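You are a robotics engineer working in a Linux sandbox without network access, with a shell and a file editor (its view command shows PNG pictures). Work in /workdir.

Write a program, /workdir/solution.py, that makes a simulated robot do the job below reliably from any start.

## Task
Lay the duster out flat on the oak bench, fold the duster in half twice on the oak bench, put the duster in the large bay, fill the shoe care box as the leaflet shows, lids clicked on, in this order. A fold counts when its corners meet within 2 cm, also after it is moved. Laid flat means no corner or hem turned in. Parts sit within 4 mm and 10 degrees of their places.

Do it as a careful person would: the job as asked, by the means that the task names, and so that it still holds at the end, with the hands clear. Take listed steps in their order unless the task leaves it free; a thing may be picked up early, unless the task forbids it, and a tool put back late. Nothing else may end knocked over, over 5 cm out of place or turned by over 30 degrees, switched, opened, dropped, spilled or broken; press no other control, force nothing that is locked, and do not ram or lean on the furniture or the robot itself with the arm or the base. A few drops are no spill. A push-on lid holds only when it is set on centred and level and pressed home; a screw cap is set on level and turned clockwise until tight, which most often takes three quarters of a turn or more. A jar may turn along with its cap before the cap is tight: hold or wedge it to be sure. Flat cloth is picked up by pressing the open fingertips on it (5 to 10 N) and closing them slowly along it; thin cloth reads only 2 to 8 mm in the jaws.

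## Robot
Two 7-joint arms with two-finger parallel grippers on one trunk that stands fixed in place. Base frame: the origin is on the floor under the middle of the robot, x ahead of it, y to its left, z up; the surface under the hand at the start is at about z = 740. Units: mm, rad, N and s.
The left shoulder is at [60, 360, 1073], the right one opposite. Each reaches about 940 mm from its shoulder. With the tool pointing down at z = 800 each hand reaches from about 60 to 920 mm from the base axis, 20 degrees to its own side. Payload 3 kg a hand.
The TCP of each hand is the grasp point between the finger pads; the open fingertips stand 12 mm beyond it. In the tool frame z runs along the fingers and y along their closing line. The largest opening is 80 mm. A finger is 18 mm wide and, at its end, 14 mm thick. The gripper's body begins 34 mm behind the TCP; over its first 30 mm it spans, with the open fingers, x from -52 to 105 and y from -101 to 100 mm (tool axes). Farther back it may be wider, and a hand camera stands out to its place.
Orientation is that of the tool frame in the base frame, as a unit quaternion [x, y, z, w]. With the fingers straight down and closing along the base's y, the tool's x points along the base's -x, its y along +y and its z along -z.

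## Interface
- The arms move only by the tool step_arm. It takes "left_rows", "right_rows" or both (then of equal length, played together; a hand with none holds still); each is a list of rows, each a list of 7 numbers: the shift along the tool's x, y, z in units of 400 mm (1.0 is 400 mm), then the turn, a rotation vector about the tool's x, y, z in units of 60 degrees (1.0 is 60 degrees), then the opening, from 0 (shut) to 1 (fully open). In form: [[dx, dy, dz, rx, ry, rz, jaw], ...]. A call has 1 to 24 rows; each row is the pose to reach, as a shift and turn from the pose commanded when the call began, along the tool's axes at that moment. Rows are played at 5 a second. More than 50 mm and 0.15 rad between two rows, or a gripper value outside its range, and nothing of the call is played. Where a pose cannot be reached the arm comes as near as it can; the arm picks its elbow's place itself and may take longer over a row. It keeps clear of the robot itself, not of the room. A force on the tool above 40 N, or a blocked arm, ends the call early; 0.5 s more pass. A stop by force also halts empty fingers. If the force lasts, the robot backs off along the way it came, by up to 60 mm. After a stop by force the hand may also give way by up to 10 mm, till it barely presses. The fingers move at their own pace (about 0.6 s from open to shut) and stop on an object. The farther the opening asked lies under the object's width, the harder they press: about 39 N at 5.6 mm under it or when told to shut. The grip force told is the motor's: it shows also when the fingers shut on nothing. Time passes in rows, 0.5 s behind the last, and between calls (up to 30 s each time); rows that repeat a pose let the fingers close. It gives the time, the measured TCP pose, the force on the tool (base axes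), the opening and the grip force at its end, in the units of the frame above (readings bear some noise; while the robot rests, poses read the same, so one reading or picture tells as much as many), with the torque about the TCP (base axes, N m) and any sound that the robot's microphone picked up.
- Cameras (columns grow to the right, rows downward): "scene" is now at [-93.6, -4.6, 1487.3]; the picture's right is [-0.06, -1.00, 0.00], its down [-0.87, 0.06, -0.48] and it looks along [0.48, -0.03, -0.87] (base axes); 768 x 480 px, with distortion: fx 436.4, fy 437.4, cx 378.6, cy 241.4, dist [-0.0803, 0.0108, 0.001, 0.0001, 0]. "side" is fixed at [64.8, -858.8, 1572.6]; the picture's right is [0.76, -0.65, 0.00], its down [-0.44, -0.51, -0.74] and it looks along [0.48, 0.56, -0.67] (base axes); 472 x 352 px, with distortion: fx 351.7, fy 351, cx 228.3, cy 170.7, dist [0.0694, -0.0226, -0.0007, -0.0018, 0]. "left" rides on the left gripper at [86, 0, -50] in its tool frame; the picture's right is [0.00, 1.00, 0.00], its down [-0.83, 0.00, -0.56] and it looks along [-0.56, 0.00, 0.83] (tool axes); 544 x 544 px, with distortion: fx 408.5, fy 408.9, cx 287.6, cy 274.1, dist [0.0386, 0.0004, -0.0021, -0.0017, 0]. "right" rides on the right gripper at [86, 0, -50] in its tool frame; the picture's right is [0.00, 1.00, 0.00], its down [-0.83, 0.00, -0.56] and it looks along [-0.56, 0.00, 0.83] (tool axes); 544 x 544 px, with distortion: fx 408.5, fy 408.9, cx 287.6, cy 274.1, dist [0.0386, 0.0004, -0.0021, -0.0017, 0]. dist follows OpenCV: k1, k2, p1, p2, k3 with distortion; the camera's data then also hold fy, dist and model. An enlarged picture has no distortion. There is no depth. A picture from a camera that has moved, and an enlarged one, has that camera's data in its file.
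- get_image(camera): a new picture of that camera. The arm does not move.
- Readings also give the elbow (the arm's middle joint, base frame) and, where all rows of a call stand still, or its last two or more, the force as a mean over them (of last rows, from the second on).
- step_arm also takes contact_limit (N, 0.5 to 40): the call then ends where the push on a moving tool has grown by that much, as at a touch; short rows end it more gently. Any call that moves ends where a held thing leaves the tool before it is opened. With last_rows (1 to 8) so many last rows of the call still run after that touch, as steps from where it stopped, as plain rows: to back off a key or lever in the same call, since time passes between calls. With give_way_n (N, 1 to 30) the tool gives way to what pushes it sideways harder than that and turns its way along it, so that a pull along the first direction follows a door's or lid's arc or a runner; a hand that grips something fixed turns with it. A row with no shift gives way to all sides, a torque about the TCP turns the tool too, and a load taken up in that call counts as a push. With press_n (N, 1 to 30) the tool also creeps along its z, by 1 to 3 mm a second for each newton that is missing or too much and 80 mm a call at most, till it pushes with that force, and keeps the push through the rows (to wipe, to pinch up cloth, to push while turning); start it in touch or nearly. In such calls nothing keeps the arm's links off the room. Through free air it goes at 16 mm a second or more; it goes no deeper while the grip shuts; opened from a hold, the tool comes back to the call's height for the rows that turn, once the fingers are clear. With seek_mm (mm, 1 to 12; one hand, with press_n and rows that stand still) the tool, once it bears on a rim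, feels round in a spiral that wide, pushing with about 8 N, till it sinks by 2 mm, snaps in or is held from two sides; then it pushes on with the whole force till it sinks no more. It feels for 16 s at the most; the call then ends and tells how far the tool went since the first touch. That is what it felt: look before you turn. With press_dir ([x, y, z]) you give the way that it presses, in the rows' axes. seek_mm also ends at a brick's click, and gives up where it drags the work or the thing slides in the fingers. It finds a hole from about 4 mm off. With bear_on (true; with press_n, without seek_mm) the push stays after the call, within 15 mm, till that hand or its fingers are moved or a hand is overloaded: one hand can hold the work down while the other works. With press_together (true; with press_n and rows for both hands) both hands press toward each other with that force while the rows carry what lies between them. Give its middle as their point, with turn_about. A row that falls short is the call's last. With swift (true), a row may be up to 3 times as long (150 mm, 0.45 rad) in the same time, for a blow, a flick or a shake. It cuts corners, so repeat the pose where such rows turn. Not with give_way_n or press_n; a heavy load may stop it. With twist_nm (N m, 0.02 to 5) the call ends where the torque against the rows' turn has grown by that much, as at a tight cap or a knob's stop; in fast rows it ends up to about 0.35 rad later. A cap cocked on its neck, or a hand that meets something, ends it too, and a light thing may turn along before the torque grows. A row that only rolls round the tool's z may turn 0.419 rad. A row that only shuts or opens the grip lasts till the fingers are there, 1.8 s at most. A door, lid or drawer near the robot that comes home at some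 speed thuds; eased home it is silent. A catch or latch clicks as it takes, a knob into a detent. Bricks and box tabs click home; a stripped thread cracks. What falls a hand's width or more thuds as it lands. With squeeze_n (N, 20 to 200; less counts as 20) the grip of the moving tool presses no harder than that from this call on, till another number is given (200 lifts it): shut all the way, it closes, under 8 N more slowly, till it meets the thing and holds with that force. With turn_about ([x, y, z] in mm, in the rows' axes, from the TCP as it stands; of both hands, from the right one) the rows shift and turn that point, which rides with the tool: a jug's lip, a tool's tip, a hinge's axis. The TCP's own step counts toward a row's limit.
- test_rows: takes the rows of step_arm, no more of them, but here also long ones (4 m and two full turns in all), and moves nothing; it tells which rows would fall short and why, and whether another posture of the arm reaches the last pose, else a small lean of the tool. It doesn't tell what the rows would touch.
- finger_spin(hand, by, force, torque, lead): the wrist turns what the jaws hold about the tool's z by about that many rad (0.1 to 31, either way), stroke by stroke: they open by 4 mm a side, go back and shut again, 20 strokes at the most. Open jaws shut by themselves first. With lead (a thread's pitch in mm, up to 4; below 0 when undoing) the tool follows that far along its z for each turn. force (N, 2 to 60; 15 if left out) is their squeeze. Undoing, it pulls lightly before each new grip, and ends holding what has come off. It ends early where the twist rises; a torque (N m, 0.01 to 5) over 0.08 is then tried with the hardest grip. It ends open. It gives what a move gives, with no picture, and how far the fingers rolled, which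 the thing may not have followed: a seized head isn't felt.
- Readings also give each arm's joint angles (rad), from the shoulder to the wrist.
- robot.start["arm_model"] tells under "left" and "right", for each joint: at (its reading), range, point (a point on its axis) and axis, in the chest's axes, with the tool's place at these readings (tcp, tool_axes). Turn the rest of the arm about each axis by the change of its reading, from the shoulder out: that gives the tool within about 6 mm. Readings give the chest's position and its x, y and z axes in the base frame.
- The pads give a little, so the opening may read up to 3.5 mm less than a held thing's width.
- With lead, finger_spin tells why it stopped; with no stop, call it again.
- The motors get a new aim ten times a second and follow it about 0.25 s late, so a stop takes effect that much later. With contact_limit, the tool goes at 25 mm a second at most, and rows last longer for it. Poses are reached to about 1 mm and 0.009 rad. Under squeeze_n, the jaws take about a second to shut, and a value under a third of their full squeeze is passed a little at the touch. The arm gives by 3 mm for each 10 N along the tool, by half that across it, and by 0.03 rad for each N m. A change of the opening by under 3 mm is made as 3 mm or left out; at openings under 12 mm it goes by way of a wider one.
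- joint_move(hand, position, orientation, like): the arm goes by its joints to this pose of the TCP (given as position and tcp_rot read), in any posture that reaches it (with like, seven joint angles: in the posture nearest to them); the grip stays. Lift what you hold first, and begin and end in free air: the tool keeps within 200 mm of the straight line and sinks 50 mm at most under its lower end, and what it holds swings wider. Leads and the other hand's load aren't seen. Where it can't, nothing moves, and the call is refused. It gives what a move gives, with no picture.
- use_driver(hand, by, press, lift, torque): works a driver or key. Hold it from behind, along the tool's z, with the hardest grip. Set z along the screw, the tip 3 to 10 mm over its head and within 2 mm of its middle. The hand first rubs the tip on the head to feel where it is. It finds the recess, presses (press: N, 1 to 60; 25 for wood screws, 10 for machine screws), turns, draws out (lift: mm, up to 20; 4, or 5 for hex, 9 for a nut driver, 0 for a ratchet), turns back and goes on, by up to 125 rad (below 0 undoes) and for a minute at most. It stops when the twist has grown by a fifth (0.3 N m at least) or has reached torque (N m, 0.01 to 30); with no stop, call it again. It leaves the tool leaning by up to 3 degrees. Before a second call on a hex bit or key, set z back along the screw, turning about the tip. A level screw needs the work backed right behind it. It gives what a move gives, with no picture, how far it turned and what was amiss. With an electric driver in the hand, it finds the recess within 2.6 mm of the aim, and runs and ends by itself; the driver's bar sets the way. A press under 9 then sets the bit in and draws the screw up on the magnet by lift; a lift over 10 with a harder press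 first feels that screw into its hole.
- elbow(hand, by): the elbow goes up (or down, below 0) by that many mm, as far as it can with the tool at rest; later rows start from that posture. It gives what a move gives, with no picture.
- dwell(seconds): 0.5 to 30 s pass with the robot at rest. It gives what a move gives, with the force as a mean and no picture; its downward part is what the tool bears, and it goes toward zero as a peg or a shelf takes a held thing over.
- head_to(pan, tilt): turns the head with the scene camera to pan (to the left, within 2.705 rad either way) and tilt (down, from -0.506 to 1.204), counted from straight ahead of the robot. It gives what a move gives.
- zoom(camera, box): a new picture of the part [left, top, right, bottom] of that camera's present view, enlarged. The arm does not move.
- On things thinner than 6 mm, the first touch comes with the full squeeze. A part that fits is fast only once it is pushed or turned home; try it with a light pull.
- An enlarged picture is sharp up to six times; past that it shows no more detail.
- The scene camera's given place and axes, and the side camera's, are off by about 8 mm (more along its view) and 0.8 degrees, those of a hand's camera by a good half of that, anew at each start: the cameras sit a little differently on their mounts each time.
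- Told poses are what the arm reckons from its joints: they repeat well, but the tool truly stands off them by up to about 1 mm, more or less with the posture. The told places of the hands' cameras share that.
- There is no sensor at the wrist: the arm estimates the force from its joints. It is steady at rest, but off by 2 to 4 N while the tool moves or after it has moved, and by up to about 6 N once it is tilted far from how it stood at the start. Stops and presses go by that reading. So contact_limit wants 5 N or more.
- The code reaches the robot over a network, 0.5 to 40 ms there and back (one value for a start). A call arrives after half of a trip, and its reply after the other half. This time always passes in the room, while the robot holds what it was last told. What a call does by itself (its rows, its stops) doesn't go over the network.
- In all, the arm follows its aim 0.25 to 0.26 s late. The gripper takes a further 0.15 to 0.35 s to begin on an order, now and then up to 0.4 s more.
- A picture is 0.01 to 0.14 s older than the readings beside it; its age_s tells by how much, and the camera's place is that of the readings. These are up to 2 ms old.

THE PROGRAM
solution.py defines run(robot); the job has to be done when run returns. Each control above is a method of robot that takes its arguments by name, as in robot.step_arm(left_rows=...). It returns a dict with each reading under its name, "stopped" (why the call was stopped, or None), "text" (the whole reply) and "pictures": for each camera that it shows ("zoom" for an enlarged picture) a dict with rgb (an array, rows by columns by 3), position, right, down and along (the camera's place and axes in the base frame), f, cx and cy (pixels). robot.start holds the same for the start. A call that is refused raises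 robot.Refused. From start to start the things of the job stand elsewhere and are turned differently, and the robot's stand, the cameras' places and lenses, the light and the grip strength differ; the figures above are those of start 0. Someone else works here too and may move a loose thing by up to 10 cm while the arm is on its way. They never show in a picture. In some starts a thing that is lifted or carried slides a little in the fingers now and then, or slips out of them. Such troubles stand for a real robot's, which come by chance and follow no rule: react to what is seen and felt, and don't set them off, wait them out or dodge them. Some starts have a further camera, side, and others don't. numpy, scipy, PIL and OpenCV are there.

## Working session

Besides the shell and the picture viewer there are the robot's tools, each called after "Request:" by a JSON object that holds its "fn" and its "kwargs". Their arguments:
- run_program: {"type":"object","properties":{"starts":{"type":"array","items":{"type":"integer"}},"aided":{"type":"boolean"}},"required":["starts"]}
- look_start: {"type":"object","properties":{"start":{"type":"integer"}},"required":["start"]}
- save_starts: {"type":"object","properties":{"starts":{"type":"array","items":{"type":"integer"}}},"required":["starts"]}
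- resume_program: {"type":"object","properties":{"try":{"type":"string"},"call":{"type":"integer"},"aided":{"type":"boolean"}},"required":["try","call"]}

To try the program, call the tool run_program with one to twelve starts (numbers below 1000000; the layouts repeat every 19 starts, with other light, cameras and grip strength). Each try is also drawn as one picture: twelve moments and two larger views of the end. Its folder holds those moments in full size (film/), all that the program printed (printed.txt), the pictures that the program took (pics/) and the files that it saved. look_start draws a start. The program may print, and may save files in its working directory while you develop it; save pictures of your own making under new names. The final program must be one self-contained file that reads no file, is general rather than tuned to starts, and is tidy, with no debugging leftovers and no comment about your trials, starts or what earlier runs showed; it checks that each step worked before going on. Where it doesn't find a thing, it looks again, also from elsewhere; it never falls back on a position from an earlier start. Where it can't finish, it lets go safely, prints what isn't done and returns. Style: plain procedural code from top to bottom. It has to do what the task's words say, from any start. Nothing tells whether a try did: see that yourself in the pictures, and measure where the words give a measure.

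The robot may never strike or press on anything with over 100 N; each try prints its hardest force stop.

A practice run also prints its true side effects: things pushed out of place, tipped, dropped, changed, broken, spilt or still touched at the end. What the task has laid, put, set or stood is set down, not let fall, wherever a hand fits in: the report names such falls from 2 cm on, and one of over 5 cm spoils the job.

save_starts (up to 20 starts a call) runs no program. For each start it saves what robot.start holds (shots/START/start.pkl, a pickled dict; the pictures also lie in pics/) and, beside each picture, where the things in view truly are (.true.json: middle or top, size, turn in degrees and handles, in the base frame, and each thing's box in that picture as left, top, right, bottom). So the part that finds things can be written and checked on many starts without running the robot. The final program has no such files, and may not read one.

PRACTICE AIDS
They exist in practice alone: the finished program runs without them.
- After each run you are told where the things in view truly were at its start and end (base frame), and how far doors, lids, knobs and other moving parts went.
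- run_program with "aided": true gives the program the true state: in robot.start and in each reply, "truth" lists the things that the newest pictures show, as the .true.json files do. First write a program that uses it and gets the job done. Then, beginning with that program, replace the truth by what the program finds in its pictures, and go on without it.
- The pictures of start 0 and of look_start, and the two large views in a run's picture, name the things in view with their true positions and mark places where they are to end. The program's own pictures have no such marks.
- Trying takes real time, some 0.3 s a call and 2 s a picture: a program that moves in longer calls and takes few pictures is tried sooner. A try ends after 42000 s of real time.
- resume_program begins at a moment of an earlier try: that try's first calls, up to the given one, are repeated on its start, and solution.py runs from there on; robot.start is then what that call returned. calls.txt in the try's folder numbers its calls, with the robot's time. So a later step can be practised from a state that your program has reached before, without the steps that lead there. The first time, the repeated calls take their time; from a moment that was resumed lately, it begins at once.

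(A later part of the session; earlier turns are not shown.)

```bash
cd /workdir && cat src/b_see.py src/c_find.py
```

```text
# ---------------------------------------------------------------- pictures and edge models

def aligned(pic, mount):
    """A picture with its camera's place corrected by a shift and a turn along the camera's own axes."""
    axes = np.array([pic['right'], pic['down'], pic['along']], float).T
    return dict(pic, at=pic['position'] + axes @ mount[:3], axes=axes @ Rot.from_rotvec(mount[3:]).as_matrix())


def picture(camera):
    return aligned(now.robot.get_image(camera=camera)['pictures'][camera], now.mount[camera])


def close_up(centre, radius):
    """The head camera's enlarged view of a round patch of the bench."""
    height, width = now.view['rgb'].shape[:2]
    uv = project(now.view, np.vstack([ring(radius, BENCH + z, *centre[:2])[:, :3] for z in (0, 60)]))
    size = np.array([width, height])
    half = size * min(0.5, (np.ptp(uv, axis=0) / size).max() / 2)
    middle = np.clip((uv.min(0) + uv.max(0)) / 2, half, size - half)
    reply = now.robot.zoom(camera='scene', box=np.r_[middle - half, middle + half].tolist())
    return aligned(reply['pictures']['zoom'], now.mount['scene'])


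def project(pic, points):
    c = (np.asarray(points) - pic['at']) @ pic['axes']
    depth = np.maximum(c[..., 2], 1.0)
    x, y = np.clip(c[..., 0] / depth, -1.5, 1.5), np.clip(c[..., 1] / depth, -1.5, 1.5)
    if 'dist' in pic:
        k1, k2, p1, p2, k3 = pic['dist']
        r2 = x * x + y * y
        k = 1 + r2 * (k1 + r2 * (k2 + r2 * k3))
        x, y = x * k + 2 * p1 * x * y + p2 * (r2 + 2 * x * x), y * k + p1 * (r2 + 2 * y * y) + 2 * p2 * x * y
    return np.stack([pic['f'] * x + pic['cx'], pic.get('fy', pic['f']) * y + pic['cy']], -1)


def sample(image, uv):
    uv = np.asarray(uv, np.float32)
    flat = uv.reshape(-1, 2)
    values = cv2.remap(image, np.pad(flat, ((0, -len(flat) % 1024), (0, 0))).reshape(-1, 1024, 2), None,
                       cv2.INTER_LINEAR)
    return values.reshape(-1, *image.shape[2:])[:len(flat)].reshape(uv.shape[:-1] + image.shape[2:])


def tones(rgb):
    """Brightness, redness and yellowness on a log scale."""
    red, green, blue = np.moveaxis(np.log(rgb.astype(np.float32) + 8), -1, 0)
    return np.stack([green, red - green, green - blue], -1)


def tones_at(pic, points):
    """The tones at points in the room, counted from those of the oak in the same picture."""
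    if 'oak' not in pic:
        t = tones(pic['rgb'][::3, ::3]).reshape(-1, 3)
        oak = ((t > [4.2, 0.02, 0.08]) & (t < [5.5, 0.36, 0.42])).all(1)
        pic['oak'] = np.median(t[oak] if oak.any() else t, axis=0)
    return tones(sample(pic['rgb'], project(pic, points))) - pic['oak']


def plane(x0, x1, y0, y1, z, step):
    """Points of a level plane, in rows of equal x."""
    return np.stack(np.meshgrid(np.arange(x0, x1, step), np.arange(y0, y1, step), [z], indexing='ij'), -1)[:, :, 0]


def in_view(pic, points, margin=0):
    uv = project(pic, points)
    return ((uv >= margin) & (uv < np.array(pic['rgb'].shape[1::-1]) - 1 - margin)).all(-1)


def pixels_per_mm(pic, p):
    return pic['f'] / np.linalg.norm(np.asarray(p)[:3] - pic['at'])


def edge_field(pic, blur):
    """Squared colour gradients of a picture: their mean over all directions, and how they vary with it."""
    blur = round(blur, 1)
    if blur not in pic:
        image = cv2.GaussianBlur(np.log(pic['rgb'].astype(np.float32) + 25), (0, 0), blur)
        gx, gy = (cv2.Sobel(image, -1, i, 1 - i, ksize=1) * blur for i in (1, 0))
        pic[blur] = np.dstack([v.mean(2) / 2 for v in (gx * gx + gy * gy, gx * gx - gy * gy, 2 * gx * gy)])
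    return pic[blur]


def ring(radius, z, x=0.0, y=0.0, n=32):
    """A model's round edge: rows of a point and the edge's direction there."""
    a = np.arange(n) * 2 * np.pi / n
    return np.stack([x + radius * np.cos(a), y + radius * np.sin(a), z + 0 * a, -np.sin(a), np.cos(a), 0 * a], 1)


def stroke(p, q, n):
    """A model's straight edge."""
    p, way = np.array(p, float), np.subtract(q, p)
    return np.array([[*(p + way * (i + 0.5) / n), *(way / np.linalg.norm(way))] for i in range(n)])


def frame(x0, x1, y0, y1, z, n):
    corners = [(x0, y0, z), (x1, y0, z), (x1, y1, z), (x0, y1, z)]
    return np.vstack([stroke(corners[i - 1], corners[i], n) for i in range(4)])


def edge_strength(pic, model, poses, blur):
    """The picture's gradient across and along the model's edges, at each point and for each pose."""
    points = placed(model[:, :3], poses)
    uv = project(pic, points)
    tu, tv = np.moveaxis(project(pic, points + placed(model[:, 3:], poses, 0)) - uv, -1, 0)
    mean, straight, slanted = np.moveaxis(sample(edge_field(pic, blur), uv), -1, 0)
    along = (straight * (tu * tu - tv * tv) + 2 * slanted * tu * tv) / (tu * tu + tv * tv + 1e-9)
    return np.sqrt(np.maximum(mean - along, 0)), np.sqrt(np.maximum(mean + along, 0))


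def agreement(pic, model, poses, blur):
    """For each pose, about the share of the model's edges that the picture shows."""
    flat = np.reshape(poses, (-1, 4))
    scores = []
    for some in np.array_split(flat, len(flat) * len(model) // 100000 + 1):
        across, along = edge_strength(pic, model, some, blur)
        scores.append(((across - along) / (across + along + 0.03)).mean(-1))
    return np.concatenate(scores).reshape(np.shape(poses)[:-1])


def fit(pic, model, pose, reach):
    """The model's best pose within reach of a guess, and its agreement."""
    k = pixels_per_mm(pic, pose)
    steps = np.array([1, 1, 1.5, 57 / np.hypot(model[:, 0], model[:, 1]).max()]) * max(1.0, 1 / k)
    poses = grid(pose, reach, steps).reshape(-1, 4)
    pose = poses[agreement(pic, model, poses, max(1.0, 0.6 * k)).argmax()]
    for _ in range(4):
        poses = grid(pose, steps * np.sign(reach), steps / 2).reshape(-1, 4)
        pose = poses[np.sqrt(edge_strength(pic, model, poses, max(1.0, 0.3 * k))[0]).mean(-1).argmax()]
        steps = steps / 2
    return pose, float(agreement(pic, model, pose, max(1.0, 0.4 * k)))


# ---------------------------------------------------------------- the things

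# The box in its own frame: x runs from the large bay to the trough, z counts from the bench.
WELLS = np.array([[72, y, 16] for y in (66, 0, -66)], float)
HOLES = np.array([[134, y, 36] for y in (83, -83)], float)
TROUGH = np.array([134, 0, 8], float)
BAY = np.array([-62, 0, 8], float)
BOX_FLOOR, TRAY_FLOOR = 8, 5
WELL = ring(26.6, 0)
HOLE = np.vstack([ring(16.8, 0), ring(7.4, 0)])
BOX = np.vstack([WELL + [*p, 0, 0, 0] for p in WELLS] + [HOLE + [*p, 0, 0, 0] for p in HOLES])

# A part's pose is that of the middle of its top. 'width' lies between the fingers, and their tips reach
# 'depth' down from the top.
PARTS = {
    'tin': SimpleNamespace(height=21, width=51, depth=10, edges=np.vstack([ring(23.3, 0), ring(25.1, 0)])),
    'lid': SimpleNamespace(height=10, width=55, depth=8,
                           edges=np.vstack([ring(18.3, 0), ring(21, 0), ring(27.3, 0)])),
    'brush': SimpleNamespace(height=37, width=38, depth=13, edges=np.vstack(
        [stroke((-53, y, -3), (53, y, -3), 20) for y in (-18.5, 18.5)]
        + [stroke((x, -13, -3), (x, 13, -3), 12) for x in (-59, 59)])),
    'dauber': SimpleNamespace(height=90, width=26, depth=22, edges=np.vstack(
        [ring(13.2, 0)] + [stroke((0, y, -2), (0, y, -10), 4) for y in (-13.3, 13.3)]
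        + [stroke((0, y, -21), (0, y, -28), 4) for y in (-13.1, 13.1)]
        + [stroke((0, y, -44), (0, y, -60), 8) for y in (-6.8, 6.8)])),
}


def brush_likeness(pic, poses):
    """How much the picture shows a wooden back over black bristles at each pose."""
    back = tones_at(pic, placed(plane(-48, 49, -8, 9, 0, 16).reshape(-1, 3), poses))
    sides = frame(-50, 50, -13, 13, -29, 5)
    points = placed(sides[:, :3], poses)
    shown = np.maximum((placed(np.cross(sides[:, 3:], UP), poses, 0) * (pic['at'] - points)).sum(-1), 0) ** 2
    black = (shown * (tones_at(pic, points)[..., 0] < -1.2)).sum(-1) / (shown.sum(-1) + 1e-6)
    return black * ((back[..., 0] > -0.9) & (back[..., 1] > -0.08)).mean(-1)


def spot(pic, kind, centre, reach, floor):
    """Likely poses of a kind of part that stands on a floor near a place, best first, with their agreement."""
    part, k = PARTS[kind], pixels_per_mm(pic, centre)
    step = 3.0 if kind == 'brush' else 2.0
    poses = grid([*centre[:2], BENCH + floor + part.height, 0], [reach, reach, 0, 90 * (kind == 'brush')],
                 [step, step, 1, 6])[:, :, 0]
    if kind == 'dauber':
        poses[..., 3] = np.degrees(np.arctan2(poses[..., 1] - pic['at'][1], poses[..., 0] - pic['at'][0]))
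    scores = agreement(pic, part.edges[::2], poses, max(1.0, 0.45 * step * k))
    if kind == 'brush':
        scores *= brush_likeness(pic, poses)
    best = np.argwhere(scores == ndimage.maximum_filter(scores, (5, 5, 5)))
    fits = [fit(pic, part.edges, poses[tuple(i)], (2, 2, 0, 4 * (kind == 'brush')))
            for i in sorted(best, key=lambda i: -scores[tuple(i)])[:12] if scores[tuple(i)] >= 0.6 * scores.max()]
    found = []
    for pose, score in sorted(fits, key=lambda f: -f[1]):
        if all(apart(pose, other) > 0.8 * part.width for other, _ in found):
            found.append((pose, score))
    return found


def spot_box(pic, centre, reach):
    """The box's pose, from its three wells and two holes, and its agreement."""
    blur = max(1.0, pixels_per_mm(pic, centre))
    places = grid([*centre[:2], BENCH, 0], [reach, reach, 0, 0], [2, 2, 1, 1])[:, :, 0, 0]
    maps = [agreement(pic, model, places + [0, 0, marks[0, 2], 0], blur).astype(np.float32)
            for model, marks in ((WELL, WELLS), (HOLE[::2], HOLES))]
    best = (-np.inf, None)
    for yaw in range(-180, 180, 2):
        total = 0
        for scores, marks in zip(maps, (WELLS, HOLES)):
            for dx, dy, _ in placed(marks - WELLS[1], [0, 0, 0, yaw]) / 2:
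                total = total + cv2.warpAffine(scores, np.float32([[1, 0, -dy], [0, 1, -dx]]), scores.shape[::-1])
        if total.max() > best[0]:
            best = (total.max(), np.r_[places.reshape(-1, 4)[total.argmax(), :3] - WELLS[1, 0] * unit(yaw), yaw])
    return fit(pic, BOX, best[1], (5, 5, 0, 2))


def shade(pic, pose, radius):
    """The tones of a round patch of a thing's top."""
    return np.median(tones_at(pic, placed(np.vstack([ring(radius, 0), ring(radius / 2, 0)])[:, :3], pose)), axis=0)


def colour_names(shades):
    """Names for two or three things of one kind, of which one is black, one cream and the third brown."""
    order = list(range(len(shades)))
    names = {order.pop(int(np.argmax([s[1] for s in shades]))): 'brown'} if len(shades) == 3 else {}
    names.update(zip(sorted(order, key=lambda i: shades[i][0]), ('black', 'cream')))
    return [names[i] for i in range(len(shades))]


def largest_patch(mask):
    labels, count = ndimage.label(mask)
    return labels == 1 + np.bincount(labels.ravel(), minlength=count + 2)[1:].argmax()


def find_tray():
    """Points along the rim of the green tray."""
    points = plane(300, 950, -50, 750, BENCH + 10, 2)
    bright, red, yellow = np.moveaxis(ndimage.median_filter(tones_at(now.view, points), (3, 3, 1)), -1, 0)
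    green = largest_patch(ndimage.binary_opening((red < -0.15) & (yellow - red > 0.08) & (bright > -1.2)))
    if green.sum() < 4000:
        raise Stuck('the tray is not in sight')
    (x, y), (a, b), yaw = cv2.minAreaRect(points[green][:, :2].astype(np.float32))
    note('tray', x, y, a, b, yaw)
    return placed(frame(2 - a / 2, a / 2 - 2, 2 - b / 2, b / 2 - 2, 12, 50)[:, :3], [x, y, BENCH, yaw])


def solve_mount(pics, marks, seen, loose):
    """The camera's mount, and the marks' places (trusted to 'loose' mm), that best explain where they were seen."""
    def misses(x):
        moved = marks + x[6:].reshape(-1, 3)
        cameras = [aligned(pic, x[:6]) for pic in pics]
        errors = [(project(cameras[i], moved[j]) - uv) / pixels_per_mm(cameras[i], moved[j]) for i, j, uv in seen]
        return np.r_[np.ravel(errors) / 0.2, x[:3] / 8, x[3:6] / 0.015, (moved - marks).ravel() / np.tile([loose, loose, 0.3], len(marks))]

    scale = np.r_[1, 1, 1, 0.003, 0.003, 0.003, np.ones(marks.size)]
    result = least_squares(misses, np.zeros(6 + marks.size), loss='soft_l1', x_scale=scale)
    note('mount', result.x[:3], np.degrees(result.x[3:6]) * 10, len(seen), 'err', 20 * np.abs(result.fun[:2 * len(seen)]).mean())
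    return result.x[:6], marks + result.x[6:].reshape(-1, 3)


def sightings(pics, marks, models, reach):
    """(picture, mark, pixel) for each round mark that a picture shows near where it is expected."""
    seen = []
    for i, pic in enumerate(pics):
        for j, (mark, model) in enumerate(zip(marks, models)):
            if in_view(pic, model[:, :3] + mark).mean() > 0.8:
                pose, score = fit(pic, model, np.r_[mark, 0], (reach, reach, 0, 0))
                if score > 0.5:
                    seen.append((i, j, project(pic, pose[:3])))
    return seen


def calibrate(hand, pics, marks, models):
    """Sets a hand camera's mount from its views of round marks, and gives the marks' true places."""
    shifts = grid([0, 0, 0, 0], [50, 50, 0, 0], [2, 2, 1, 1]).reshape(-1, 4)
    whole = np.vstack([model[::2] + [*mark, 0, 0, 0] for mark, model in zip(marks, models)])
    marks = marks + shifts[agreement(pics[0], whole, shifts, 2.0).argmax(), :3]
    for reach in (16, 2):
        seen = sightings([aligned(pic, now.mount[hand]) for pic in pics], marks, models, reach)
        if len({i for i, _, _ in seen}) < 3 or len(seen) < 10:
            raise Stuck('the %s camera does not show enough to be calibrated' % hand)
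        now.mount[hand], marks = solve_mount(pics, marks, seen, 10)
    return marks


def find_parts(pic, kind, count, centre):
    found = spot(pic, kind, centre, 190, TRAY_FLOOR)
    note('spot', kind, [int(100 * s) for _, s in found[:count + 1]])
    if len(found) < count or found[count - 1][1] < 0.35:
        raise Stuck('not every %s is in sight' % kind)
    return [pose for pose, _ in found[:count]]


def survey():
    """Calibrates the three cameras on the tins, the lids and the box, and notes where everything stands."""
    park(*HANDS)
    now.reading = now.robot.head_to(pan=0.0, tilt=0.9)
    now.view = picture('scene')
    centre = find_tray().mean(0)
    views = [close_up(centre, 200), close_up([600, -370], 300)]
    rounds = find_parts(views[0], 'tin', 3, centre) + find_parts(views[0], 'lid', 3, centre)
    box, score = spot_box(views[1], [650, -370, BENCH], 260)
    note('box', box, score)
    if score < 0.35:
        raise Stuck('the box is not in sight')
    marks = {'left': np.array(rounds)[:, :3], 'right': placed(np.vstack([WELLS, HOLES]), box)}
    models = {'left': [PARTS['tin'].edges] * 3 + [PARTS['lid'].edges] * 3, 'right': [WELL] * 3 + [HOLE] * 2}
    rough = np.vstack([marks[hand] for hand in HANDS])

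    # Turning each hand about its own upright axis, at two heights, shows where that axis lies in its pictures.
    pics = {hand: [] for hand in HANDS}
    for height, heading in ((270, 0), (270, -75), (145, -75), (145, 0), (145, 75), (270, 75)):
        over = {'left': marks['left'].mean(0), 'right': marks['right'][1]}
        travel({hand: [(at(over[hand], BENCH + height), facing(heading), 80)] for hand in HANDS})
        for hand in HANDS:
            pics[hand].append(picture(hand))
    for hand in HANDS:
        marks[hand] = calibrate(hand, pics[hand], marks[hand], models[hand])
    park(*HANDS)
    seen = [(int(j >= 6), j, project(views[int(j >= 6)], mark)) for j, mark in enumerate(rough)]
    seen[6:] = [(1, 6 + j, uv) for _, j, uv in sightings(views[1:], rough[6:], models['right'], 2)]
    now.mount['scene'], _ = solve_mount(views, np.vstack([marks[hand] for hand in HANDS]), seen, 0.7)

    now.view = picture('scene')
    now.tray = find_tray()
    shades = {hand: [] for hand in HANDS}
    for hand in HANDS:
        for j, mark in enumerate(marks[hand]):
            looks = [aligned(pic, now.mount[hand]) for pic in pics[hand][:2] + pics[hand][-1:]]
            shades[hand].append(min((shade(pic, np.r_[mark, 0], 14) for pic in looks if in_view(pic, mark, 30)),
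                                    key=lambda s: s[0]))
    yaw = bearing(marks['right'][3] - marks['right'][4]) - 90
    now.box = np.r_[at(marks['right'].mean(0) - placed(np.vstack([WELLS, HOLES]), [0, 0, 0, yaw]).mean(0), BENCH), yaw]
    now.wells = dict(zip(colour_names(shades['right'][:3]), WELLS))
    now.holes = dict(zip(colour_names(shades['right'][3:]), HOLES))
    now.parts = {}
    for kind, some in (('tin', slice(0, 3)), ('lid', slice(3, 6))):
        for colour, mark in zip(colour_names(shades['left'][some]), marks['left'][some]):
            now.parts[kind, colour] = np.r_[mark, 0]
    view = close_up(now.tray.mean(0), 200)
    now.parts['brush', 'brown'] = find_parts(view, 'brush', 1, now.tray.mean(0))[0]
    daubers = find_parts(view, 'dauber', 2, now.tray.mean(0))
    for colour, pose in zip(colour_names([shade(view, pose, 9) for pose in daubers]), daubers):
        now.parts['dauber', colour] = pose
    note('found', now.box, list(now.wells), list(now.holes), {k: v.round(1).tolist() for k, v in now.parts.items()})
```

```bash
cd /workdir && cat src/e_parts.py dev/hook.py dev/build.sh dev/off.py dev/x1.py
```

```text
# ---------------------------------------------------------------- the parts

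def obstacles(but):
    """Points on the tops of the tray's rim and of all parts but one."""
    points = [now.tray]
    for (kind, colour), pose in now.parts.items():
        if (kind, colour) != but:
            rim = frame(-60, 60, -19, 19, 0, 20) if kind == 'brush' else ring(PARTS[kind].width / 2 + 0.5, 0)
            points.append(placed(rim[:, :3], pose))
    return np.vstack(points)


def clearance(p, heading, jaw, points):
    """How far an upright gripper stays from points on the tops of things."""
    x, y, z = placed(points - p, [0, 0, 0, -heading]).T
    blocks = ((-9, 9, jaw / 2, jaw / 2 + 14, -12), (-11, 11, jaw / 2, jaw / 2 + 22, 10), (-105, 52, 0, 101, 34))
    return min(np.max([x0 - x, x - x1, y0 - abs(y), abs(y) - y1, z0 - z], axis=0).min() for x0, x1, y0, y1, z0 in blocks)


def measure(hand, kind, pose, reach, rise=0):
    """A part's pose in a new picture of a hand's camera, or None if it is not near the guess."""
    pic = picture(hand)
    pose = np.array(pose, float)
    if kind == 'dauber':
        pose[3] = bearing(pose[:3] - pic['at'])
    found, score = fit(pic, PARTS[kind].edges, pose, (reach, reach, rise, 6 * (kind == 'brush')))
    note('measure', hand, kind, found, 'moved', found - pose, score, truth(kind, found))
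    return found if score > 0.3 else None


def grip_point(kind, pose, shift=0.0):
    return pose[:3] + shift * unit(pose[3]) + (12 - PARTS[kind].depth) * UP


def pick(hand, name, heading=None, pitch=0.0):
    kind = name[0]
    part, pose, shift = PARTS[kind], now.parts[name], 0.0
    jaw = part.width + (12 if kind != 'dauber' else 16)
    if heading is None:
        points = obstacles(name)
        if kind == 'brush':
            options = [(wrap(pose[3] + h, 0), s) for h in (0, 180) for s in (0, -10, 10, -20, 20)]
        else:
            options = [(h, 0) for h in range(-75, 76, 5)]
        heading, shift = max(options, key=lambda o: min(clearance(grip_point(kind, pose, o[1]), o[0], jaw, points), 9)
                             - 0.01 * abs(o[0]) - 0.03 * abs(o[1]))
        note('heading', heading, shift, clearance(grip_point(kind, pose, shift), heading, jaw, points))
    turn = facing(heading, pitch)
    hover = grip_point(kind, pose, shift) + 85 * UP
    travel({hand: [(at(position(hand), max(position(hand)[2], hover[2])), None, None), (hover, turn, jaw)]})
    pose = measure(hand, kind, pose, 10)
    if kind == 'brush':
        turn = facing(wrap(pose[3], heading, 180))
    p = grip_point(kind, pose, shift)
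    move(hand, p + 25 * UP, turn)
    move(hand, p)
    settle(hand)
    set_jaws(hand, 0)
    note('gripped', hand, opening(hand), position(hand) - p, now.reading[hand + '_contact_force'])
    now.parts[name] = pose
    return pose[:3] - position(hand)


def fetch(name, relay):
    """The left hand brings a part from the tray to where the right hand reaches it."""
    kind = name[0]
    part = PARTS[kind]
    offset = pick('left', name)
    start, turn = position('left'), rotation('left')
    lift = {'tin': 30, 'lid': 25, 'brush': 25, 'dauber': 40}[kind] + 40
    top = at(relay, BENCH + part.height)
    go({'left': [(start + lift * UP, None, None), (at(top - offset, start[2] + lift), None, None), (top - offset + 12 * UP, None, None)]})
    note('carried', opening('left'))
    settle('left')
    move('left', top - offset - 0.3 * UP, step=5)
    set_jaws('left', part.width + 16)
    now.parts[name] = np.r_[top, now.parts[name][3]]
    travel({'left': [(position('left') + 60 * UP, None, None), ([480, 330, BENCH + 170], facing(0), None)]})


def look_at_box():
    pic = picture('right')
    box, score = fit(pic, BOX, now.box, (3, 3, 0, 1.5))
    note('box', box, box - now.box, score)
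    now.box = box
    return pic


def stow(name):
    kind, colour = name
    part = PARTS[kind]
    pitch = 35.0 if kind == 'dauber' else 0.0
    heading = {'brush': wrap(now.parts[name][3], 90, 180), 'dauber': 30}.get(kind, now.box[3] + 36)
    offset = rotation('right').inv().apply(0 * UP)
    offset = pick('right', name, heading, pitch)
    offset = rotation('right').inv().apply(offset)
    measure('right', kind, now.parts[name], 3, 3)
    if kind == 'brush':
        heading = now.box[3] + 90
    turn = facing(heading, pitch)
    local = {'tin': now.wells.get(colour), 'lid': now.wells.get(colour), 'brush': TROUGH, 'dauber': now.holes.get(colour)}[kind]
    height = {'tin': 29, 'lid': 31, 'brush': 45, 'dauber': 98}[kind]
    top = at(placed(local, now.box)[0], BENCH + height)
    p = top - turn.apply(offset)
    over = at(p, BENCH + 36 + 12 + part.height - turn.apply(offset)[2]) + 25 * UP
    go({'right': [(at(position('right'), over[2]), None, None), (over, turn, None)]})
    held = np.r_[position('right') + rotation('right').apply(offset), heading]
    measure('right', kind, held, 3, 3)
    sink = {'tin': 8, 'lid': 8, 'brush': 14, 'dauber': 28}[kind]
    move('right', p + (sink + 5) * UP)
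    settle('right')
    move('right', p - 1.0 * UP, step=3, contact_limit=7)
    note('lowered', position('right') - p, now.reading['right_contact_force'])
    if position('right')[2] - p[2] > 3.5 and kind != 'lid':
        play({'right': [(position('right'), rotation('right'), 0)] * 3}, press_n=9, seek_mm=4,
             press_dir=rotation('right').inv().apply(-UP).tolist())
        note('sought', position('right') - p, now.reading['right_contact_force'])
        move('right', at(position('right'), p[2] - 1), step=3, contact_limit=7)
        note('lowered', position('right') - p, now.reading['right_contact_force'])
    if kind == 'lid':
        play({'right': [(position('right'), rotation('right'), 0)] * 6}, press_n=30)
        note('pressed', position('right') - p, now.reading['right_contact_force'])
    set_jaws('right', part.width + (5 if kind in ('tin', 'lid') else 10))
    move('right', position('right') + 30 * UP)
    travel({'right': [(at(placed([80, 0, 0], now.box)[0], BENCH + 150 + 40 * (kind == 'dauber')), facing(now.box[3] + 20), 80)]})
    look_at_box()
    now.parts[name] = np.r_[top, heading]
    measure('right', kind, now.parts[name], 4, 5)


import os, re, sys, time, json, pickle, traceback
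_log = open('log.txt', 'w')
_t0 = time.time()
NAME = {'tin': 'polish tin', 'lid': 'polish lid', 'brush': 'shining brush', 'dauber': 'polish dauber'}
def _fmt(x):
    if isinstance(x, np.ndarray): x = x.tolist()
    if isinstance(x, (float, np.floating)): return ('%.2f' if abs(x) < 1 else '%.1f') % x
    if isinstance(x, (list, tuple)): return '[' + ','.join(_fmt(v) for v in x) + ']'
    return str(x)
def note(*a):
    _log.write('%d|%.0f ' % (_dev.calls, _dev.time) + ' '.join(_fmt(x) for x in a) + '\n'); _log.flush()
_dev = SimpleNamespace(calls=0, time=0, truth=[], pics=0)
def startno():
    m = re.search(r'start(\d+)', os.getcwd())
    return int(m.group(1)) if m else int(os.environ.get('MOCK', 0))
def true_things(name): return [x for x in _dev.truth if x['name'] == NAME.get(name, name)]
def truth(kind, near):
    t = true_things(kind)
    if not t: return ''
    t = min(t, key=lambda x: apart(x['centre'], near))
    return 'true-est ' + _fmt([t['centre'][0] - near[0], t['centre'][1] - near[1], t['foot_top_z'][1] - near[2]]) + ' tilt %s' % t['tilt']
class _Wrap:
    def __init__(s, robot): s._r = robot; s.start = robot.start; s.Refused = robot.Refused
    def __getattr__(s, name):
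        def call(**kw):
            r = getattr(s._r, name)(**kw); _dev.calls += 1; _dev.time = r.get('time', _dev.time)
            if r.get('pictures'):
                _dev.pics += 1
                t = r.get('truth'); _dev.truth = (t['things'] if isinstance(t, dict) else t) or []
            elif name != 'test_rows':
                extra = [l for l in r['text'].split('\n') if l and not l.startswith(('left_', 'right_', 'time', 'chest', 'head', 'left joints', 'right joints', 'stops so far')) and 'as much as was asked' not in l]
                if extra: note('  TEXT', ' / '.join(e[:230] for e in extra))
            return r
        return call
def _save():
    pickle.dump({k: v for k, v in vars(now).items() if k not in ('robot', 'view')}, open('state_%03d.pkl' % _dev.calls, 'wb'))
def _begin(robot):
    now.robot, now.reading = robot, robot.start
    now.aim = {hand: (position(hand), rotation(hand), 80) for hand in HANDS}
    now.mount = {camera: np.zeros(6) for camera in ('left', 'right', 'scene')}
_run = globals().get('run')
def print(*a): note('PRINT', *a)
def run(robot):
    try: (globals().get('main') or _run)(_Wrap(robot))
    except Exception:
        note(traceback.format_exc())
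    note('END real', time.time() - _t0)
#!/bin/bash
# usage: dev/build.sh [extra experiment file]
cd /workdir; cat src/[a-z]_*.py dev/hook.py $@ > solution.py; python3 -m py_compile solution.py && echo built
import os, sys, glob, pickle, json, re, time
os.chdir('/workdir')
for _f in sorted(glob.glob('src/[a-e]_*.py')): exec(open(_f).read())
sys.path.insert(0,'dev'); from mont import mont
np.set_printoptions(precision=2, suppress=True, linewidth=200)
def note(*a, **k): pass
def load(f, mount=np.zeros(6)):
    if f.endswith('.pkl'): return aligned(pickle.load(open(f,'rb')), mount)
    f=glob.glob(f+'*.png')[0] if not f.endswith('.png') else f
    d=json.load(open(f[:-4]+'.json')); d['rgb']=cv2.imread(f)[:,:,::-1].copy()
    if os.path.exists(f[:-4]+'.true.json'): d['truth']=json.load(open(f[:-4]+'.true.json'))
    return aligned(d, mount)
def things(p,n): 
    t=p['truth']; t=t['things'] if isinstance(t,dict) else t
    return [x for x in t if x['name']==n]
def draw(pic, items, crop=None, k=2):
    im=cv2.resize(pic['rgb'][:,:,::-1],None,fx=k,fy=k,interpolation=cv2.INTER_CUBIC); al=[]
    for model,pose in items:
        uv=(project(pic,placed(model[:,:3],pose))+.5)*k-.5; al.append(uv)
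        for u,v in uv: cv2.circle(im,(int(round(u*8)),int(round(v*8))),9,(0,255,0),-1,cv2.LINE_AA,3)
    if crop:
        al=np.vstack(al); c=(al.min(0)+al.max(0))/2; s=int((al.max(0)-al.min(0)).max()+crop)
        im=cv2.getRectSubPix(im,(s,s),tuple(map(float,c)))
    return im
def radial(pic, pose, rs, blur=0.8):
    return np.array([np.sqrt(edge_strength(pic, ring(r,0,n=120), pose, blur)[0]).mean() for r in rs])
def peaks(xs, v): return [(round(float(xs[i]),2), round(float(v[i]),2)) for i in range(1,len(v)-1) if v[i]>v[i-1] and v[i]>=v[i+1] and v[i]>0.15]
NAME={'tin':'polish tin','lid':'polish lid','brush':'shining brush','dauber':'polish dauber'}
def main(robot):
    t = robot.start['truth']; t = t['things'] if isinstance(t, dict) else t
    Bx = [x for x in t if x['name'] == 'oak bench'][0]['top'][0]
    _begin(robot); survey(); _save()
    relay = [Bx - 352, 0]
    for name in [('tin', 'cream'), ('tin', 'brown'), ('lid', 'cream'), ('lid', 'brown'), ('brush', 'brown'), ('dauber', 'cream'), ('dauber', 'black')]:
        note('=====', name); fetch(name, relay); stow(name); _save()
```

```bash
cd /workdir && cat dev/lib.py dev/cl2.py dev/e9.py dev/mock.py dev/mont.py; cat tmp/t9.py; ls runs
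```

```text
import numpy as np, cv2, json, pickle, time, os, re
from types import SimpleNamespace
from scipy.spatial.transform import Rotation as Rot

DOWN = Rot.from_quat([0, 1, 0, 0])
HANDS = ('left', 'right')
g = SimpleNamespace()
_logf = open('log.txt', 'w')
def print(*a):
    _logf.write(' '.join(str(np.round(x, 1).tolist()) if isinstance(x, np.ndarray) else str(x) for x in a) + '\n'); _logf.flush()

def setup(robot):
    g.robot, g.last, g.t0 = robot, robot.start, time.time()
    g.jaw = {h: (1.0 if robot.start[h + '_opening'] > 78 else (0.0 if robot.start[h+'_gripper_force']>10 else robot.start[h + '_opening']/80)) for h in HANDS}

def pos(h): return np.array(g.last[h + '_position'], float)
def rot(h): return Rot.from_quat(g.last[h + '_tcp_rot'])
def ori(yaw=0., pitch=0., roll=0.):
    return Rot.from_euler('ZYX', [yaw, -pitch, roll], degrees=True) * DOWN
def unit(a): return np.array([np.cos(np.radians(a)), np.sin(np.radians(a)), 0.])
def angle(v): return float(np.degrees(np.arctan2(v[1], v[0])))
def wrap(a, c=0., span=360.): return (a - c + span / 2) % span - span / 2 + c
def at(p, z): return np.array([p[0], p[1], z], float)

def row(h, p, R, jaw):
    back = rot(h).inv()
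    return [float(v) for v in (*back.apply(np.asarray(p) - pos(h)) / 400, *(back * R).as_rotvec() / np.radians(60), jaw)]

def play(paths, **kw):
    n = max(len(p) for p in paths.values())
    paths = {h: p + [p[-1]] * (n - len(p)) for h, p in paths.items()}
    for i in range(0, n, 24):
        r = g.last = g.robot.step_arm(**{h + '_rows': [row(h, *w) for w in p[i:i + 24]] for h, p in paths.items()}, **kw)
        for h, p in paths.items(): g.jaw[h] = p[i:i + 24][-1][2]
        extra = [l for l in r['text'].split('\n') if not l.startswith(('left_', 'right_', 'time', 'chest', 'head', 'left joints', 'right joints', 'stops so far'))]
        if extra: print('  NOTE', r['time'], [e[:200] for e in extra])
        if r['stopped'] or 'out of reach' in r['text']: break
    return r

def count(p0, R0, p1, R1, step=42., turn=0.135):
    return int(max(1, np.ceil(np.linalg.norm(np.subtract(p1, p0)) / step), np.ceil((R0.inv() * R1).magnitude() / turn)))

def line(p0, R0, p1, R1, jaw, n):
    p0, p1 = np.asarray(p0, float), np.asarray(p1, float)
    w = (R0.inv() * R1).as_rotvec()
    return [(p0 + (p1 - p0) * k / n, R0 * Rot.from_rotvec(w * k / n), jaw) for k in range(1, n + 1)]

def go(ways, step=42., **kw):
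    """ways: hand -> list of (p, R, jaw), None = as before"""
    now = {h: (pos(h), rot(h), g.jaw[h]) for h in ways}
    paths = {h: [] for h in ways}
    for k in range(len(next(iter(ways.values())))):
        to = {h: tuple(now[h][i] if v is None else v for i, v in enumerate(ways[h][k])) for h in ways}
        n = max(count(*now[h][:2], *to[h][:2], step) for h in ways)
        for h in ways: paths[h] += line(*now[h][:2], *to[h], n)
        now = to
    return play(paths, **kw)

def move(h, p=None, R=None, jaw=None, **kw): return go({h: [(p, R, jaw)]}, **kw)

def keep(name, pic, truth=None):
    d = dict(pic); d['truth'] = truth; d['state'] = {k: v for k, v in g.last.items() if k not in ('pictures', 'truth', 'text', 'arm_model')}
    pickle.dump(d, open(f'my_{name}.pkl', 'wb'))
    cv2.imwrite(f'my_{name}.png', pic['rgb'][:, :, ::-1])
def snap(cam, name):
    r = g.robot.get_image(camera=cam); keep(name, r['pictures'][cam], r.get('truth')); return r
def zoom(cam, box, name):
    r = g.robot.zoom(camera=cam, box=[float(b) for b in box]); keep(name, r['pictures']['zoom'], r.get('truth')); return r
def project(pic, P):
    P = np.atleast_2d(np.asarray(P, float)) - pic['position']
    c = np.stack([P @ pic['right'], P @ pic['down'], P @ pic['along']], 1)
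    x, y = c[:, 0] / c[:, 2], c[:, 1] / c[:, 2]
    if 'dist' in pic:
        k1, k2, p1, p2, k3 = pic['dist']
        r2 = x * x + y * y
        k = 1 + k1 * r2 + k2 * r2 ** 2 + k3 * r2 ** 3
        x, y = x * k + 2 * p1 * x * y + p2 * (r2 + 2 * x * x), y * k + p1 * (r2 + 2 * y * y) + 2 * p2 * x * y
    return np.stack([pic['f'] * x + pic['cx'], pic.get('fy', pic['f']) * y + pic['cy']], 1)
def zoom_at(cam, pic, P, half, name):
    u, v = project(pic, P)[0]
    H, W = pic['rgb'].shape[:2]
    hw, hh = half * W / H, half
    u = np.clip(u, hw, W - hw); v = np.clip(v, hh, H - hh)
    return zoom(cam, [u - hw, v - hh, u + hw, v + hh], name)
def thing(r, name):
    t = r['truth']; t = t['things'] if isinstance(t, dict) else t
    return [x for x in t if x['name'] == name]
def brief(h):
    r = g.last
    return f"t={r['time']} {h} pos={r[h+'_position']} F={r[h+'_contact_force']} open={r[h+'_opening']} grip={r[h+'_gripper_force']}"
def shot(name, P=None, half=None):
    P = g.focus if P is None else P
    half = half or 230 * g.scene['f'] / np.linalg.norm(np.subtract(P, g.scene['position']))
    r = zoom_at('scene', g.scene, P, half, name)
    d = thing(r, 'duster')
    if not d: d = thing(g.robot.get_image(camera='scene'), 'duster')
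    if not d: print(name, 'hidden'); return None
    c = np.array(d[0]['own_corners'])
    print(name, 't', g.last['time'], 'real', round(time.time() - g.t0), c.astype(int).tolist(), d[0]['lies_open'], d[0]['top_z'])
    return c
def startno():
    m = re.search(r'start(\d+)', os.getcwd())
    return int(m.group(1)) if m else int(os.environ.get('MOCK', 0))
def look(h, P, name, dist=330, yaw=0., pitch=-34.):
    R = ori(yaw, pitch)
    move(h, np.asarray(P) - R.apply([-0.56, 0, 0.83]) * dist - R.apply([86, 0, -50]), R)
    return snap(h, name)
def park():
    go({'left': [([480, 330, 1000], ori(), None)], 'right': [([480, -380, 1000], ori(), None)]})
# layout table for experiments only: Bx, By, y of the box's nearest corner, y of the tray's edge
LAY = []
for B, bx, by, byaw, tr in [((645,-62),550,-412,-96,377),((745,-162),608,-490,-82,352),((745,38),679,-268,-98,355),((745,-62),629,-370,-105,354),((695,-12),599,-350,-97,331),((695,38),602,-311,-97,344),((645,-12),535,-346,-121,357),((645,-62),522,-345,-117,367),((645,-62),505,-391,-102,358),((695,38),609,-296,-121,366),((695,38),615,-304,-112,353),((645,-112),534,-382,-117,355),((645,-162),515,-475,-115,351),((695,-62),607,-409,-86,343),((645,-62),560,-389,-91,361),((795,-12),664,-274,-112,365),((645,-62),519,-372,-97,347),((695,-12),593,-347,-99,340),((695,38),563,-268,-100,375)]:
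    a = np.radians(byaw + 90)
    LAY.append((B[0], B[1], by + 160 * abs(np.sin(a)) + 105 * np.cos(a), B[1] + tr - 120, bx, by, byaw))
SH = {'left': np.array([60., 360., 1073.]), 'right': np.array([60., -360., 1073.])}
SIDE = {'left': 1, 'right': -1}
def lean(h, p, R, rmin=380.):
    d = at(np.subtract(p, SH[h]), 0); r = np.linalg.norm(d)
    t = np.arcsin(np.clip((rmin - r) / 210, 0, 0.57)) - np.arcsin(np.clip((r - 770) / 210, 0, 0.5))
    return Rot.from_rotvec(np.cross([0, 0, 1], d / r) * t) * R
def corners():
    for cam in ('scene', 'side', 'left', 'right'):
        d = thing(g.robot.get_image(camera=cam), 'duster')
        if d: return np.array(d[0]['own_corners'])
def pinch(where, hands, w=40., press=7, z=756, c=None):
    """where(c, h, extra) -> (p, R)"""
    for k in range(3):
        c = corners() if k or c is None else c
        t = {h: where(c, h, 3 * k) for h in hands}
        go({h: [(at(p, 815), R, w / 80), (at(p, z), R, w / 80)] for h, (p, R) in t.items()})
        play({h: [(pos(h), rot(h), w / 80)] * 3 + [(pos(h), rot(h), 0)] for h in t}, press_n=press, squeeze_n=60)
        for h in t: print('pinch', k, brief(h))
        hands = [h for h in t if not (0.6 < g.last[h + '_opening'] < 12 and g.last[h + '_gripper_force'] > 12)]
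        if not hands: return
        play({h: [(pos(h) + [0, 0, dz], rot(h), w / 80) for dz in (3, 3, 3, 30, 60)] for h in hands})
    raise RuntimeError('no pinch')
def lay(cy, edge, xf, yaw, span, zr=762, wipe=0):
    up = {h: pos(h) + [0, 0, 120] for h in HANDS}
    x0 = edge + 130
    go({h: [(up[h], lean(h, up[h], rot(h)), None), ([x0, cy + SIDE[h] * (span / 2 - 15), 1095], lean(h, [x0, cy + SIDE[h] * 120, 1095], ori(yaw[h])), None)] for h in HANDS}, step=38)
    go({h: [([x0, cy + SIDE[h] * 150, 1095], None, None)] for h in HANDS}, step=10, contact_limit=6)
    hw = (pos('left')[1] - pos('right')[1]) / 2 - 2
    print('span', round(2 * hw), [g.last[h + '_opening'] for h in HANDS])
    way = [(edge - 25, 1095), (edge - 25, 985), (edge + 30, 900), (edge + 110, 830), (xf - 60, 795), (xf, zr)]
    go({h: [(p, lean(h, p, ori(yaw[h])) if x < xf - 100 else ori(yaw[h]), None) for x, z in way for p in [[x, cy + SIDE[h] * hw, z]]] for h in HANDS}, step=32)
    release(unit(0), wipe, zr)
def release(u, wipe, z, wo=36):
    w = wo / 80
    play({h: [(pos(h), rot(h), w)] * 2 + [(at(pos(h) + u * wipe * j / 5, z), rot(h), w) for j in (1, 2, 3, 4, 5) if wipe] + [(at(pos(h) + u * wipe, z + dz), rot(h), w) for dz in (20, 60, 100)] for h in HANDS})
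def fold(T, R, peak=105., z1=763., n=16):
    paths = {h: [] for h in T}
    for h in T:
        for t in np.linspace(0, 1, n + 1)[1:]:
            p = pos(h) + (T[h] - pos(h)) * t; p[2] = 755 + (z1 - 755) * t + peak * max(0, np.sin(np.pi * t)) ** 0.9
            paths[h].append((p, R[h], 0))
    play(paths); print('folded', [g.last[h + '_opening'] for h in HANDS])
def order(c):
    m = c.mean(0); return [int(np.argmax((c - m) @ unit(a))) for a in (135, 45, -45, -135)]
def begin(robot):
    setup(robot)
    Bx, By, yb, yt = LAY[startno() % 19][:4]
    g.cy = float(np.clip(40, yb + 165, yt - 180)) if yt - yb > 345 else yt - 177
    g.edge, g.xf = Bx - 395, Bx - 95
    g.focus = np.array([Bx - 220, g.cy, 750])
    g.last = robot.head_to(pan=float(np.arctan2(g.cy, g.focus[0] + 90)), tilt=0.9)
def clear():
    go({h: [(p, lean(h, p, rot(h)), None)] for h in HANDS for p in [[g.focus[0] + 40, g.cy + SIDE[h] * 330, 960]]})
STARTS = [2, 3, 4, 5, 10, 13, 17, 18]
def main(robot):
    begin(robot); V = STARTS.index(startno()); cy, edge, xf = g.cy, g.edge, g.xf
    c = np.array(thing(robot.start, 'duster')[0]['own_corners'])
    park(); g.scene = robot.get_image(camera='scene')['pictures']['scene']
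    move('left', at(c[0], 900), ori(-127))
    pinch(lambda c, h, e: (c[0] - (9 + e) * unit(-37), ori(-127)), ['left'], w=38, c=c)
    go({'left': [(pos('left') + [0, 0, 70], None, None), (at(c[3] + [130, 170, 0], 850), ori(-70), None)]}, step=35)
    c = shot('a'); move('right', at(c[3], 900), ori(8))
    pinch(lambda c, h, e: (c[3] - (11 + e) * unit(-82), ori(8)), ['right'], c=c)
    zr, wipe = [(762, 0), (775, 0), (788, 0), (762, 40)][V % 4]
    lay(cy, edge, xf, {'left': -45, 'right': 45}, 230, zr)
    clear(); c = shot('b'); k = order(c); I = {'left': k[1], 'right': k[2]}
    where = lambda c, h, e: (c[I[h]] - (11 + e) * unit(0) - SIDE[h] * 14 * unit(90), ori(-90 * SIDE[h]))
    go({h: [(at(c[I[h]], 880), ori(-90 * SIDE[h]), None)] for h in HANDS})
    pinch(where, HANDS, c=c)
    lay(cy, edge, xf, {'left': -90, 'right': 90}, 250, zr, wipe)
    clear(); c = shot('c'); k = order(c); print('LAY', zr, wipe, [round(np.linalg.norm(c[k[i]] - c[k[i - 1]])) for i in range(4)])
    far = 'right' if cy < 0 else 'left'; near = 'left' if far == 'right' else 'right'
    u = at(c[k[3]] - c[k[0]], 0); u /= np.linalg.norm(u); a = angle(u) + 90; s = unit(a); S = {far: 1, near: -1}
    I = {far: k[1], near: k[0]}; J = {far: k[2], near: k[3]}
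    R = {h: ori(a) for h in HANDS}
    go({h: [(at(c[I[h]], 900), R[h], None)] for h in HANDS})
    pinch(lambda c, h, e: (c[I[h]] + (11 + e) * u - 14 * S[h] * s, R[h]), HANDS, c=c)
    c = shot('d'); snap(near, 'd1')
    zw, wipe = [(760, 55), (762.5, 55)][V // 4]
    fold({h: c[J[h]] - 27 * u - 14 * S[h] * s for h in HANDS}, R, z1=zw + 1)
    release(u, wipe, zw); clear(); c = shot('f')
    print('ERR1', zw, c[k[1]] - c[k[2]], c[k[0]] - c[k[3]])
    s = at(c[k[2]] - c[k[3]], 0); s /= np.linalg.norm(s); a = angle(s); u = unit(a - 90)
    ia, w, roll, zw = [(11, 40, 2, 768), (14, 46, 2, 765), (14, 46, 3.5, 768), (18, 50, 1, 765)][V % 4]
    off = {'right': 13, 'left': 129}; R = {h: ori(a - 90 * SIDE[h]) for h in HANDS}
    Rp = {h: Rot.from_rotvec(-u * np.radians(roll)) * R[h] for h in HANDS}
    where = lambda c, h, e: ((c[k[1]] + c[k[2]]) / 2 - (ia + e) * s - off[h] * u, Rp[h])
    go({h: [(at(where(c, h, 0)[0], 900), R[h], None)] for h in HANDS})
    pinch(where, HANDS, w=w, z=758, c=c)
    c = shot('g'); snap('left', 'g1'); snap('right', 'g2'); N = (c[k[0]] + c[k[3]]) / 2
    print('held', c[k[1]] - pos('right'), c[k[2]] - pos('right'))
    fold({h: N + (ia + w / 2 - 5) * s - off[h] * u for h in HANDS}, R, z1=zw + 1)
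    release(-s, 60, zw, 40); clear(); c = shot('i')
    print('ERR2', ia, w, roll, zw, c[k] - c[k[3]])
"""kinematic mock: catches python errors and row-limit violations only"""
import sys, os, pickle, json, runpy, numpy as np, copy
from scipy.spatial.transform import Rotation as Rot
class Refused(Exception): pass
class Mock:
    Refused = Refused
    def __init__(s, k):
        s.start = pickle.load(open(f'/workdir/shots/{k}/start.pkl','rb'))
        s.truth = json.load(open(f'/workdir/shots/{k}/pics/000_scene.true.json'))['things']
        s.start['truth'] = s.truth
        s.st = {k:v for k,v in s.start.items() if k not in('pictures','arm_model')}
    def rep(s, pics={}):
        d = copy.deepcopy(s.st); d['pictures']=pics; d['text']=''
        for h in ('left','right'): d[h+'_mean force']=[0,0,0]
        return d
    def step_arm(s, left_rows=None, right_rows=None, **kw):
        if left_rows and right_rows: assert len(left_rows)==len(right_rows)
        for h,rows in (('left',left_rows),('right',right_rows)):
            if not rows: continue
            assert 1<=len(rows)<=24; json.dumps(rows); json.dumps(kw)
            a=np.array([[0]*7]+rows); k=3 if kw.get('swift') else 1
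            assert (np.linalg.norm(np.diff(a[:,:3],axis=0),axis=1)*400<=50*k).all(), 'row too long'
            R=Rot.from_rotvec(a[:,3:6]*np.pi/3)
            assert ((R[:-1].inv()*R[1:]).magnitude()<=0.15*k).all(), 'turn too big'
            assert (a[:,6]>=0).all() and (a[:,6]<=1).all()
            R0=Rot.from_quat(s.st[h+'_tcp_rot'])
            s.st[h+'_position']=list(np.array(s.st[h+'_position'])+R0.apply(a[-1,:3]*400))
            s.st[h+'_tcp_rot']=list((R0*R[-1]).as_quat()); s.st[h+'_opening']=max(2.5,a[-1,6]*80); s.st[h+'_gripper_force']=40*(a[-1,6]==0)
        s.st['time']+=len(left_rows or right_rows)*.2+.5
        return s.rep()
    def test_rows(s, **kw): return {'text':'every row is in reach','stopped':None}
    def get_image(s, camera): return {'stopped':None,'text':'','truth':s.truth,'pictures':{camera:s.start['pictures'][camera]}}
    def zoom(s, camera, box): json.dumps(box); return {'stopped':None,'text':'','truth':s.truth,'pictures':{'zoom':s.start['pictures'][camera]}}
    def head_to(s, pan, tilt): json.dumps([pan,tilt]); return s.rep()
    def dwell(s, seconds): return s.rep()
    def elbow(s, hand, by): return s.rep()
os.makedirs('/tmp/mockrun',exist_ok=True); os.chdir('/tmp/mockrun')
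for k in sys.argv[1:]:
    os.environ["MOCK"]=k; m=Mock(int(k)%19); runpy.run_path('/workdir/solution.py')['run'](m); print(k,'ok',round(m.st['time'],1))
import sys, cv2, numpy as np
def mont(out, files, cols=3, h=544):
    ims=[]
    for f in files:
        im=cv2.imread(f) if isinstance(f,str) else f
        if im is None: im=np.zeros((h,h,3),np.uint8)
        s=h/im.shape[0]
        im=cv2.resize(im,None,fx=s,fy=s,interpolation=cv2.INTER_AREA if s<1 else cv2.INTER_CUBIC)[:h]
        if isinstance(f,str): cv2.putText(im,f.split('/')[-1][:-4].replace('my_',''),(4,16),0,0.55,(0,255,255),2)
        ims.append(im)
    rows=[np.hstack(ims[i:i+cols]) for i in range(0,len(ims),cols)]
    W=max(r.shape[1] for r in rows)
    cv2.imwrite(out,np.vstack([np.pad(r,((0,0),(0,W-r.shape[1]),(0,0))) for r in rows]))
if __name__=='__main__':
    mont(sys.argv[1],sys.argv[4:],int(sys.argv[2]),int(sys.argv[3]))
exec(open('/workdir/dev/off.py').read())
ims=[]
for n in 'cfi':
  for k in (2,5,17,18):
    p=load(f'runs/018_start{k}/my_{n}.pkl'); d=things(p,'duster')[0]; x0,y0,x1,y1=d['box']
    cx,cy=(x0+x1)/2,(y0+y1)/2; s=max(x1-x0,(y1-y0)*1.25)+24
    ims.append(cv2.resize(cv2.getRectSubPix(p['rgb'][:,:,::-1].copy(),(int(s),int(s/1.25)),(cx,cy)),(420,336),interpolation=cv2.INTER_CUBIC))
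mont('tmp/m.png',ims,4,336)
002_start0
003_start0
004_start0
004_start1
004_start2
004_start3
005_start0
005_start10
005_start4
005_start5
005_start6
005_start7
005_start8
005_start9
006_start0
006_start4
006_start5
006_start6
006_start7
006_start8
007_start0
007_start13
007_start17
007_start4
007_start5
007_start6
008_start0
009_start1
009_start10
009_start13
009_start15
009_start17
009_start18
009_start2
009_start3
009_start4
009_start5
009_start6
009_start9
010_start13
011_start13
012_start13
013_start13
014_start13
015_start13
016_start13
017_start13
018_start10
018_start13
018_start17
018_start18
018_start2
018_start3
018_start4
018_start5
019_start1
019_start11
019_start12
019_start15
019_start18
019_start2
019_start6
019_start9
020_start2
020_start9
```

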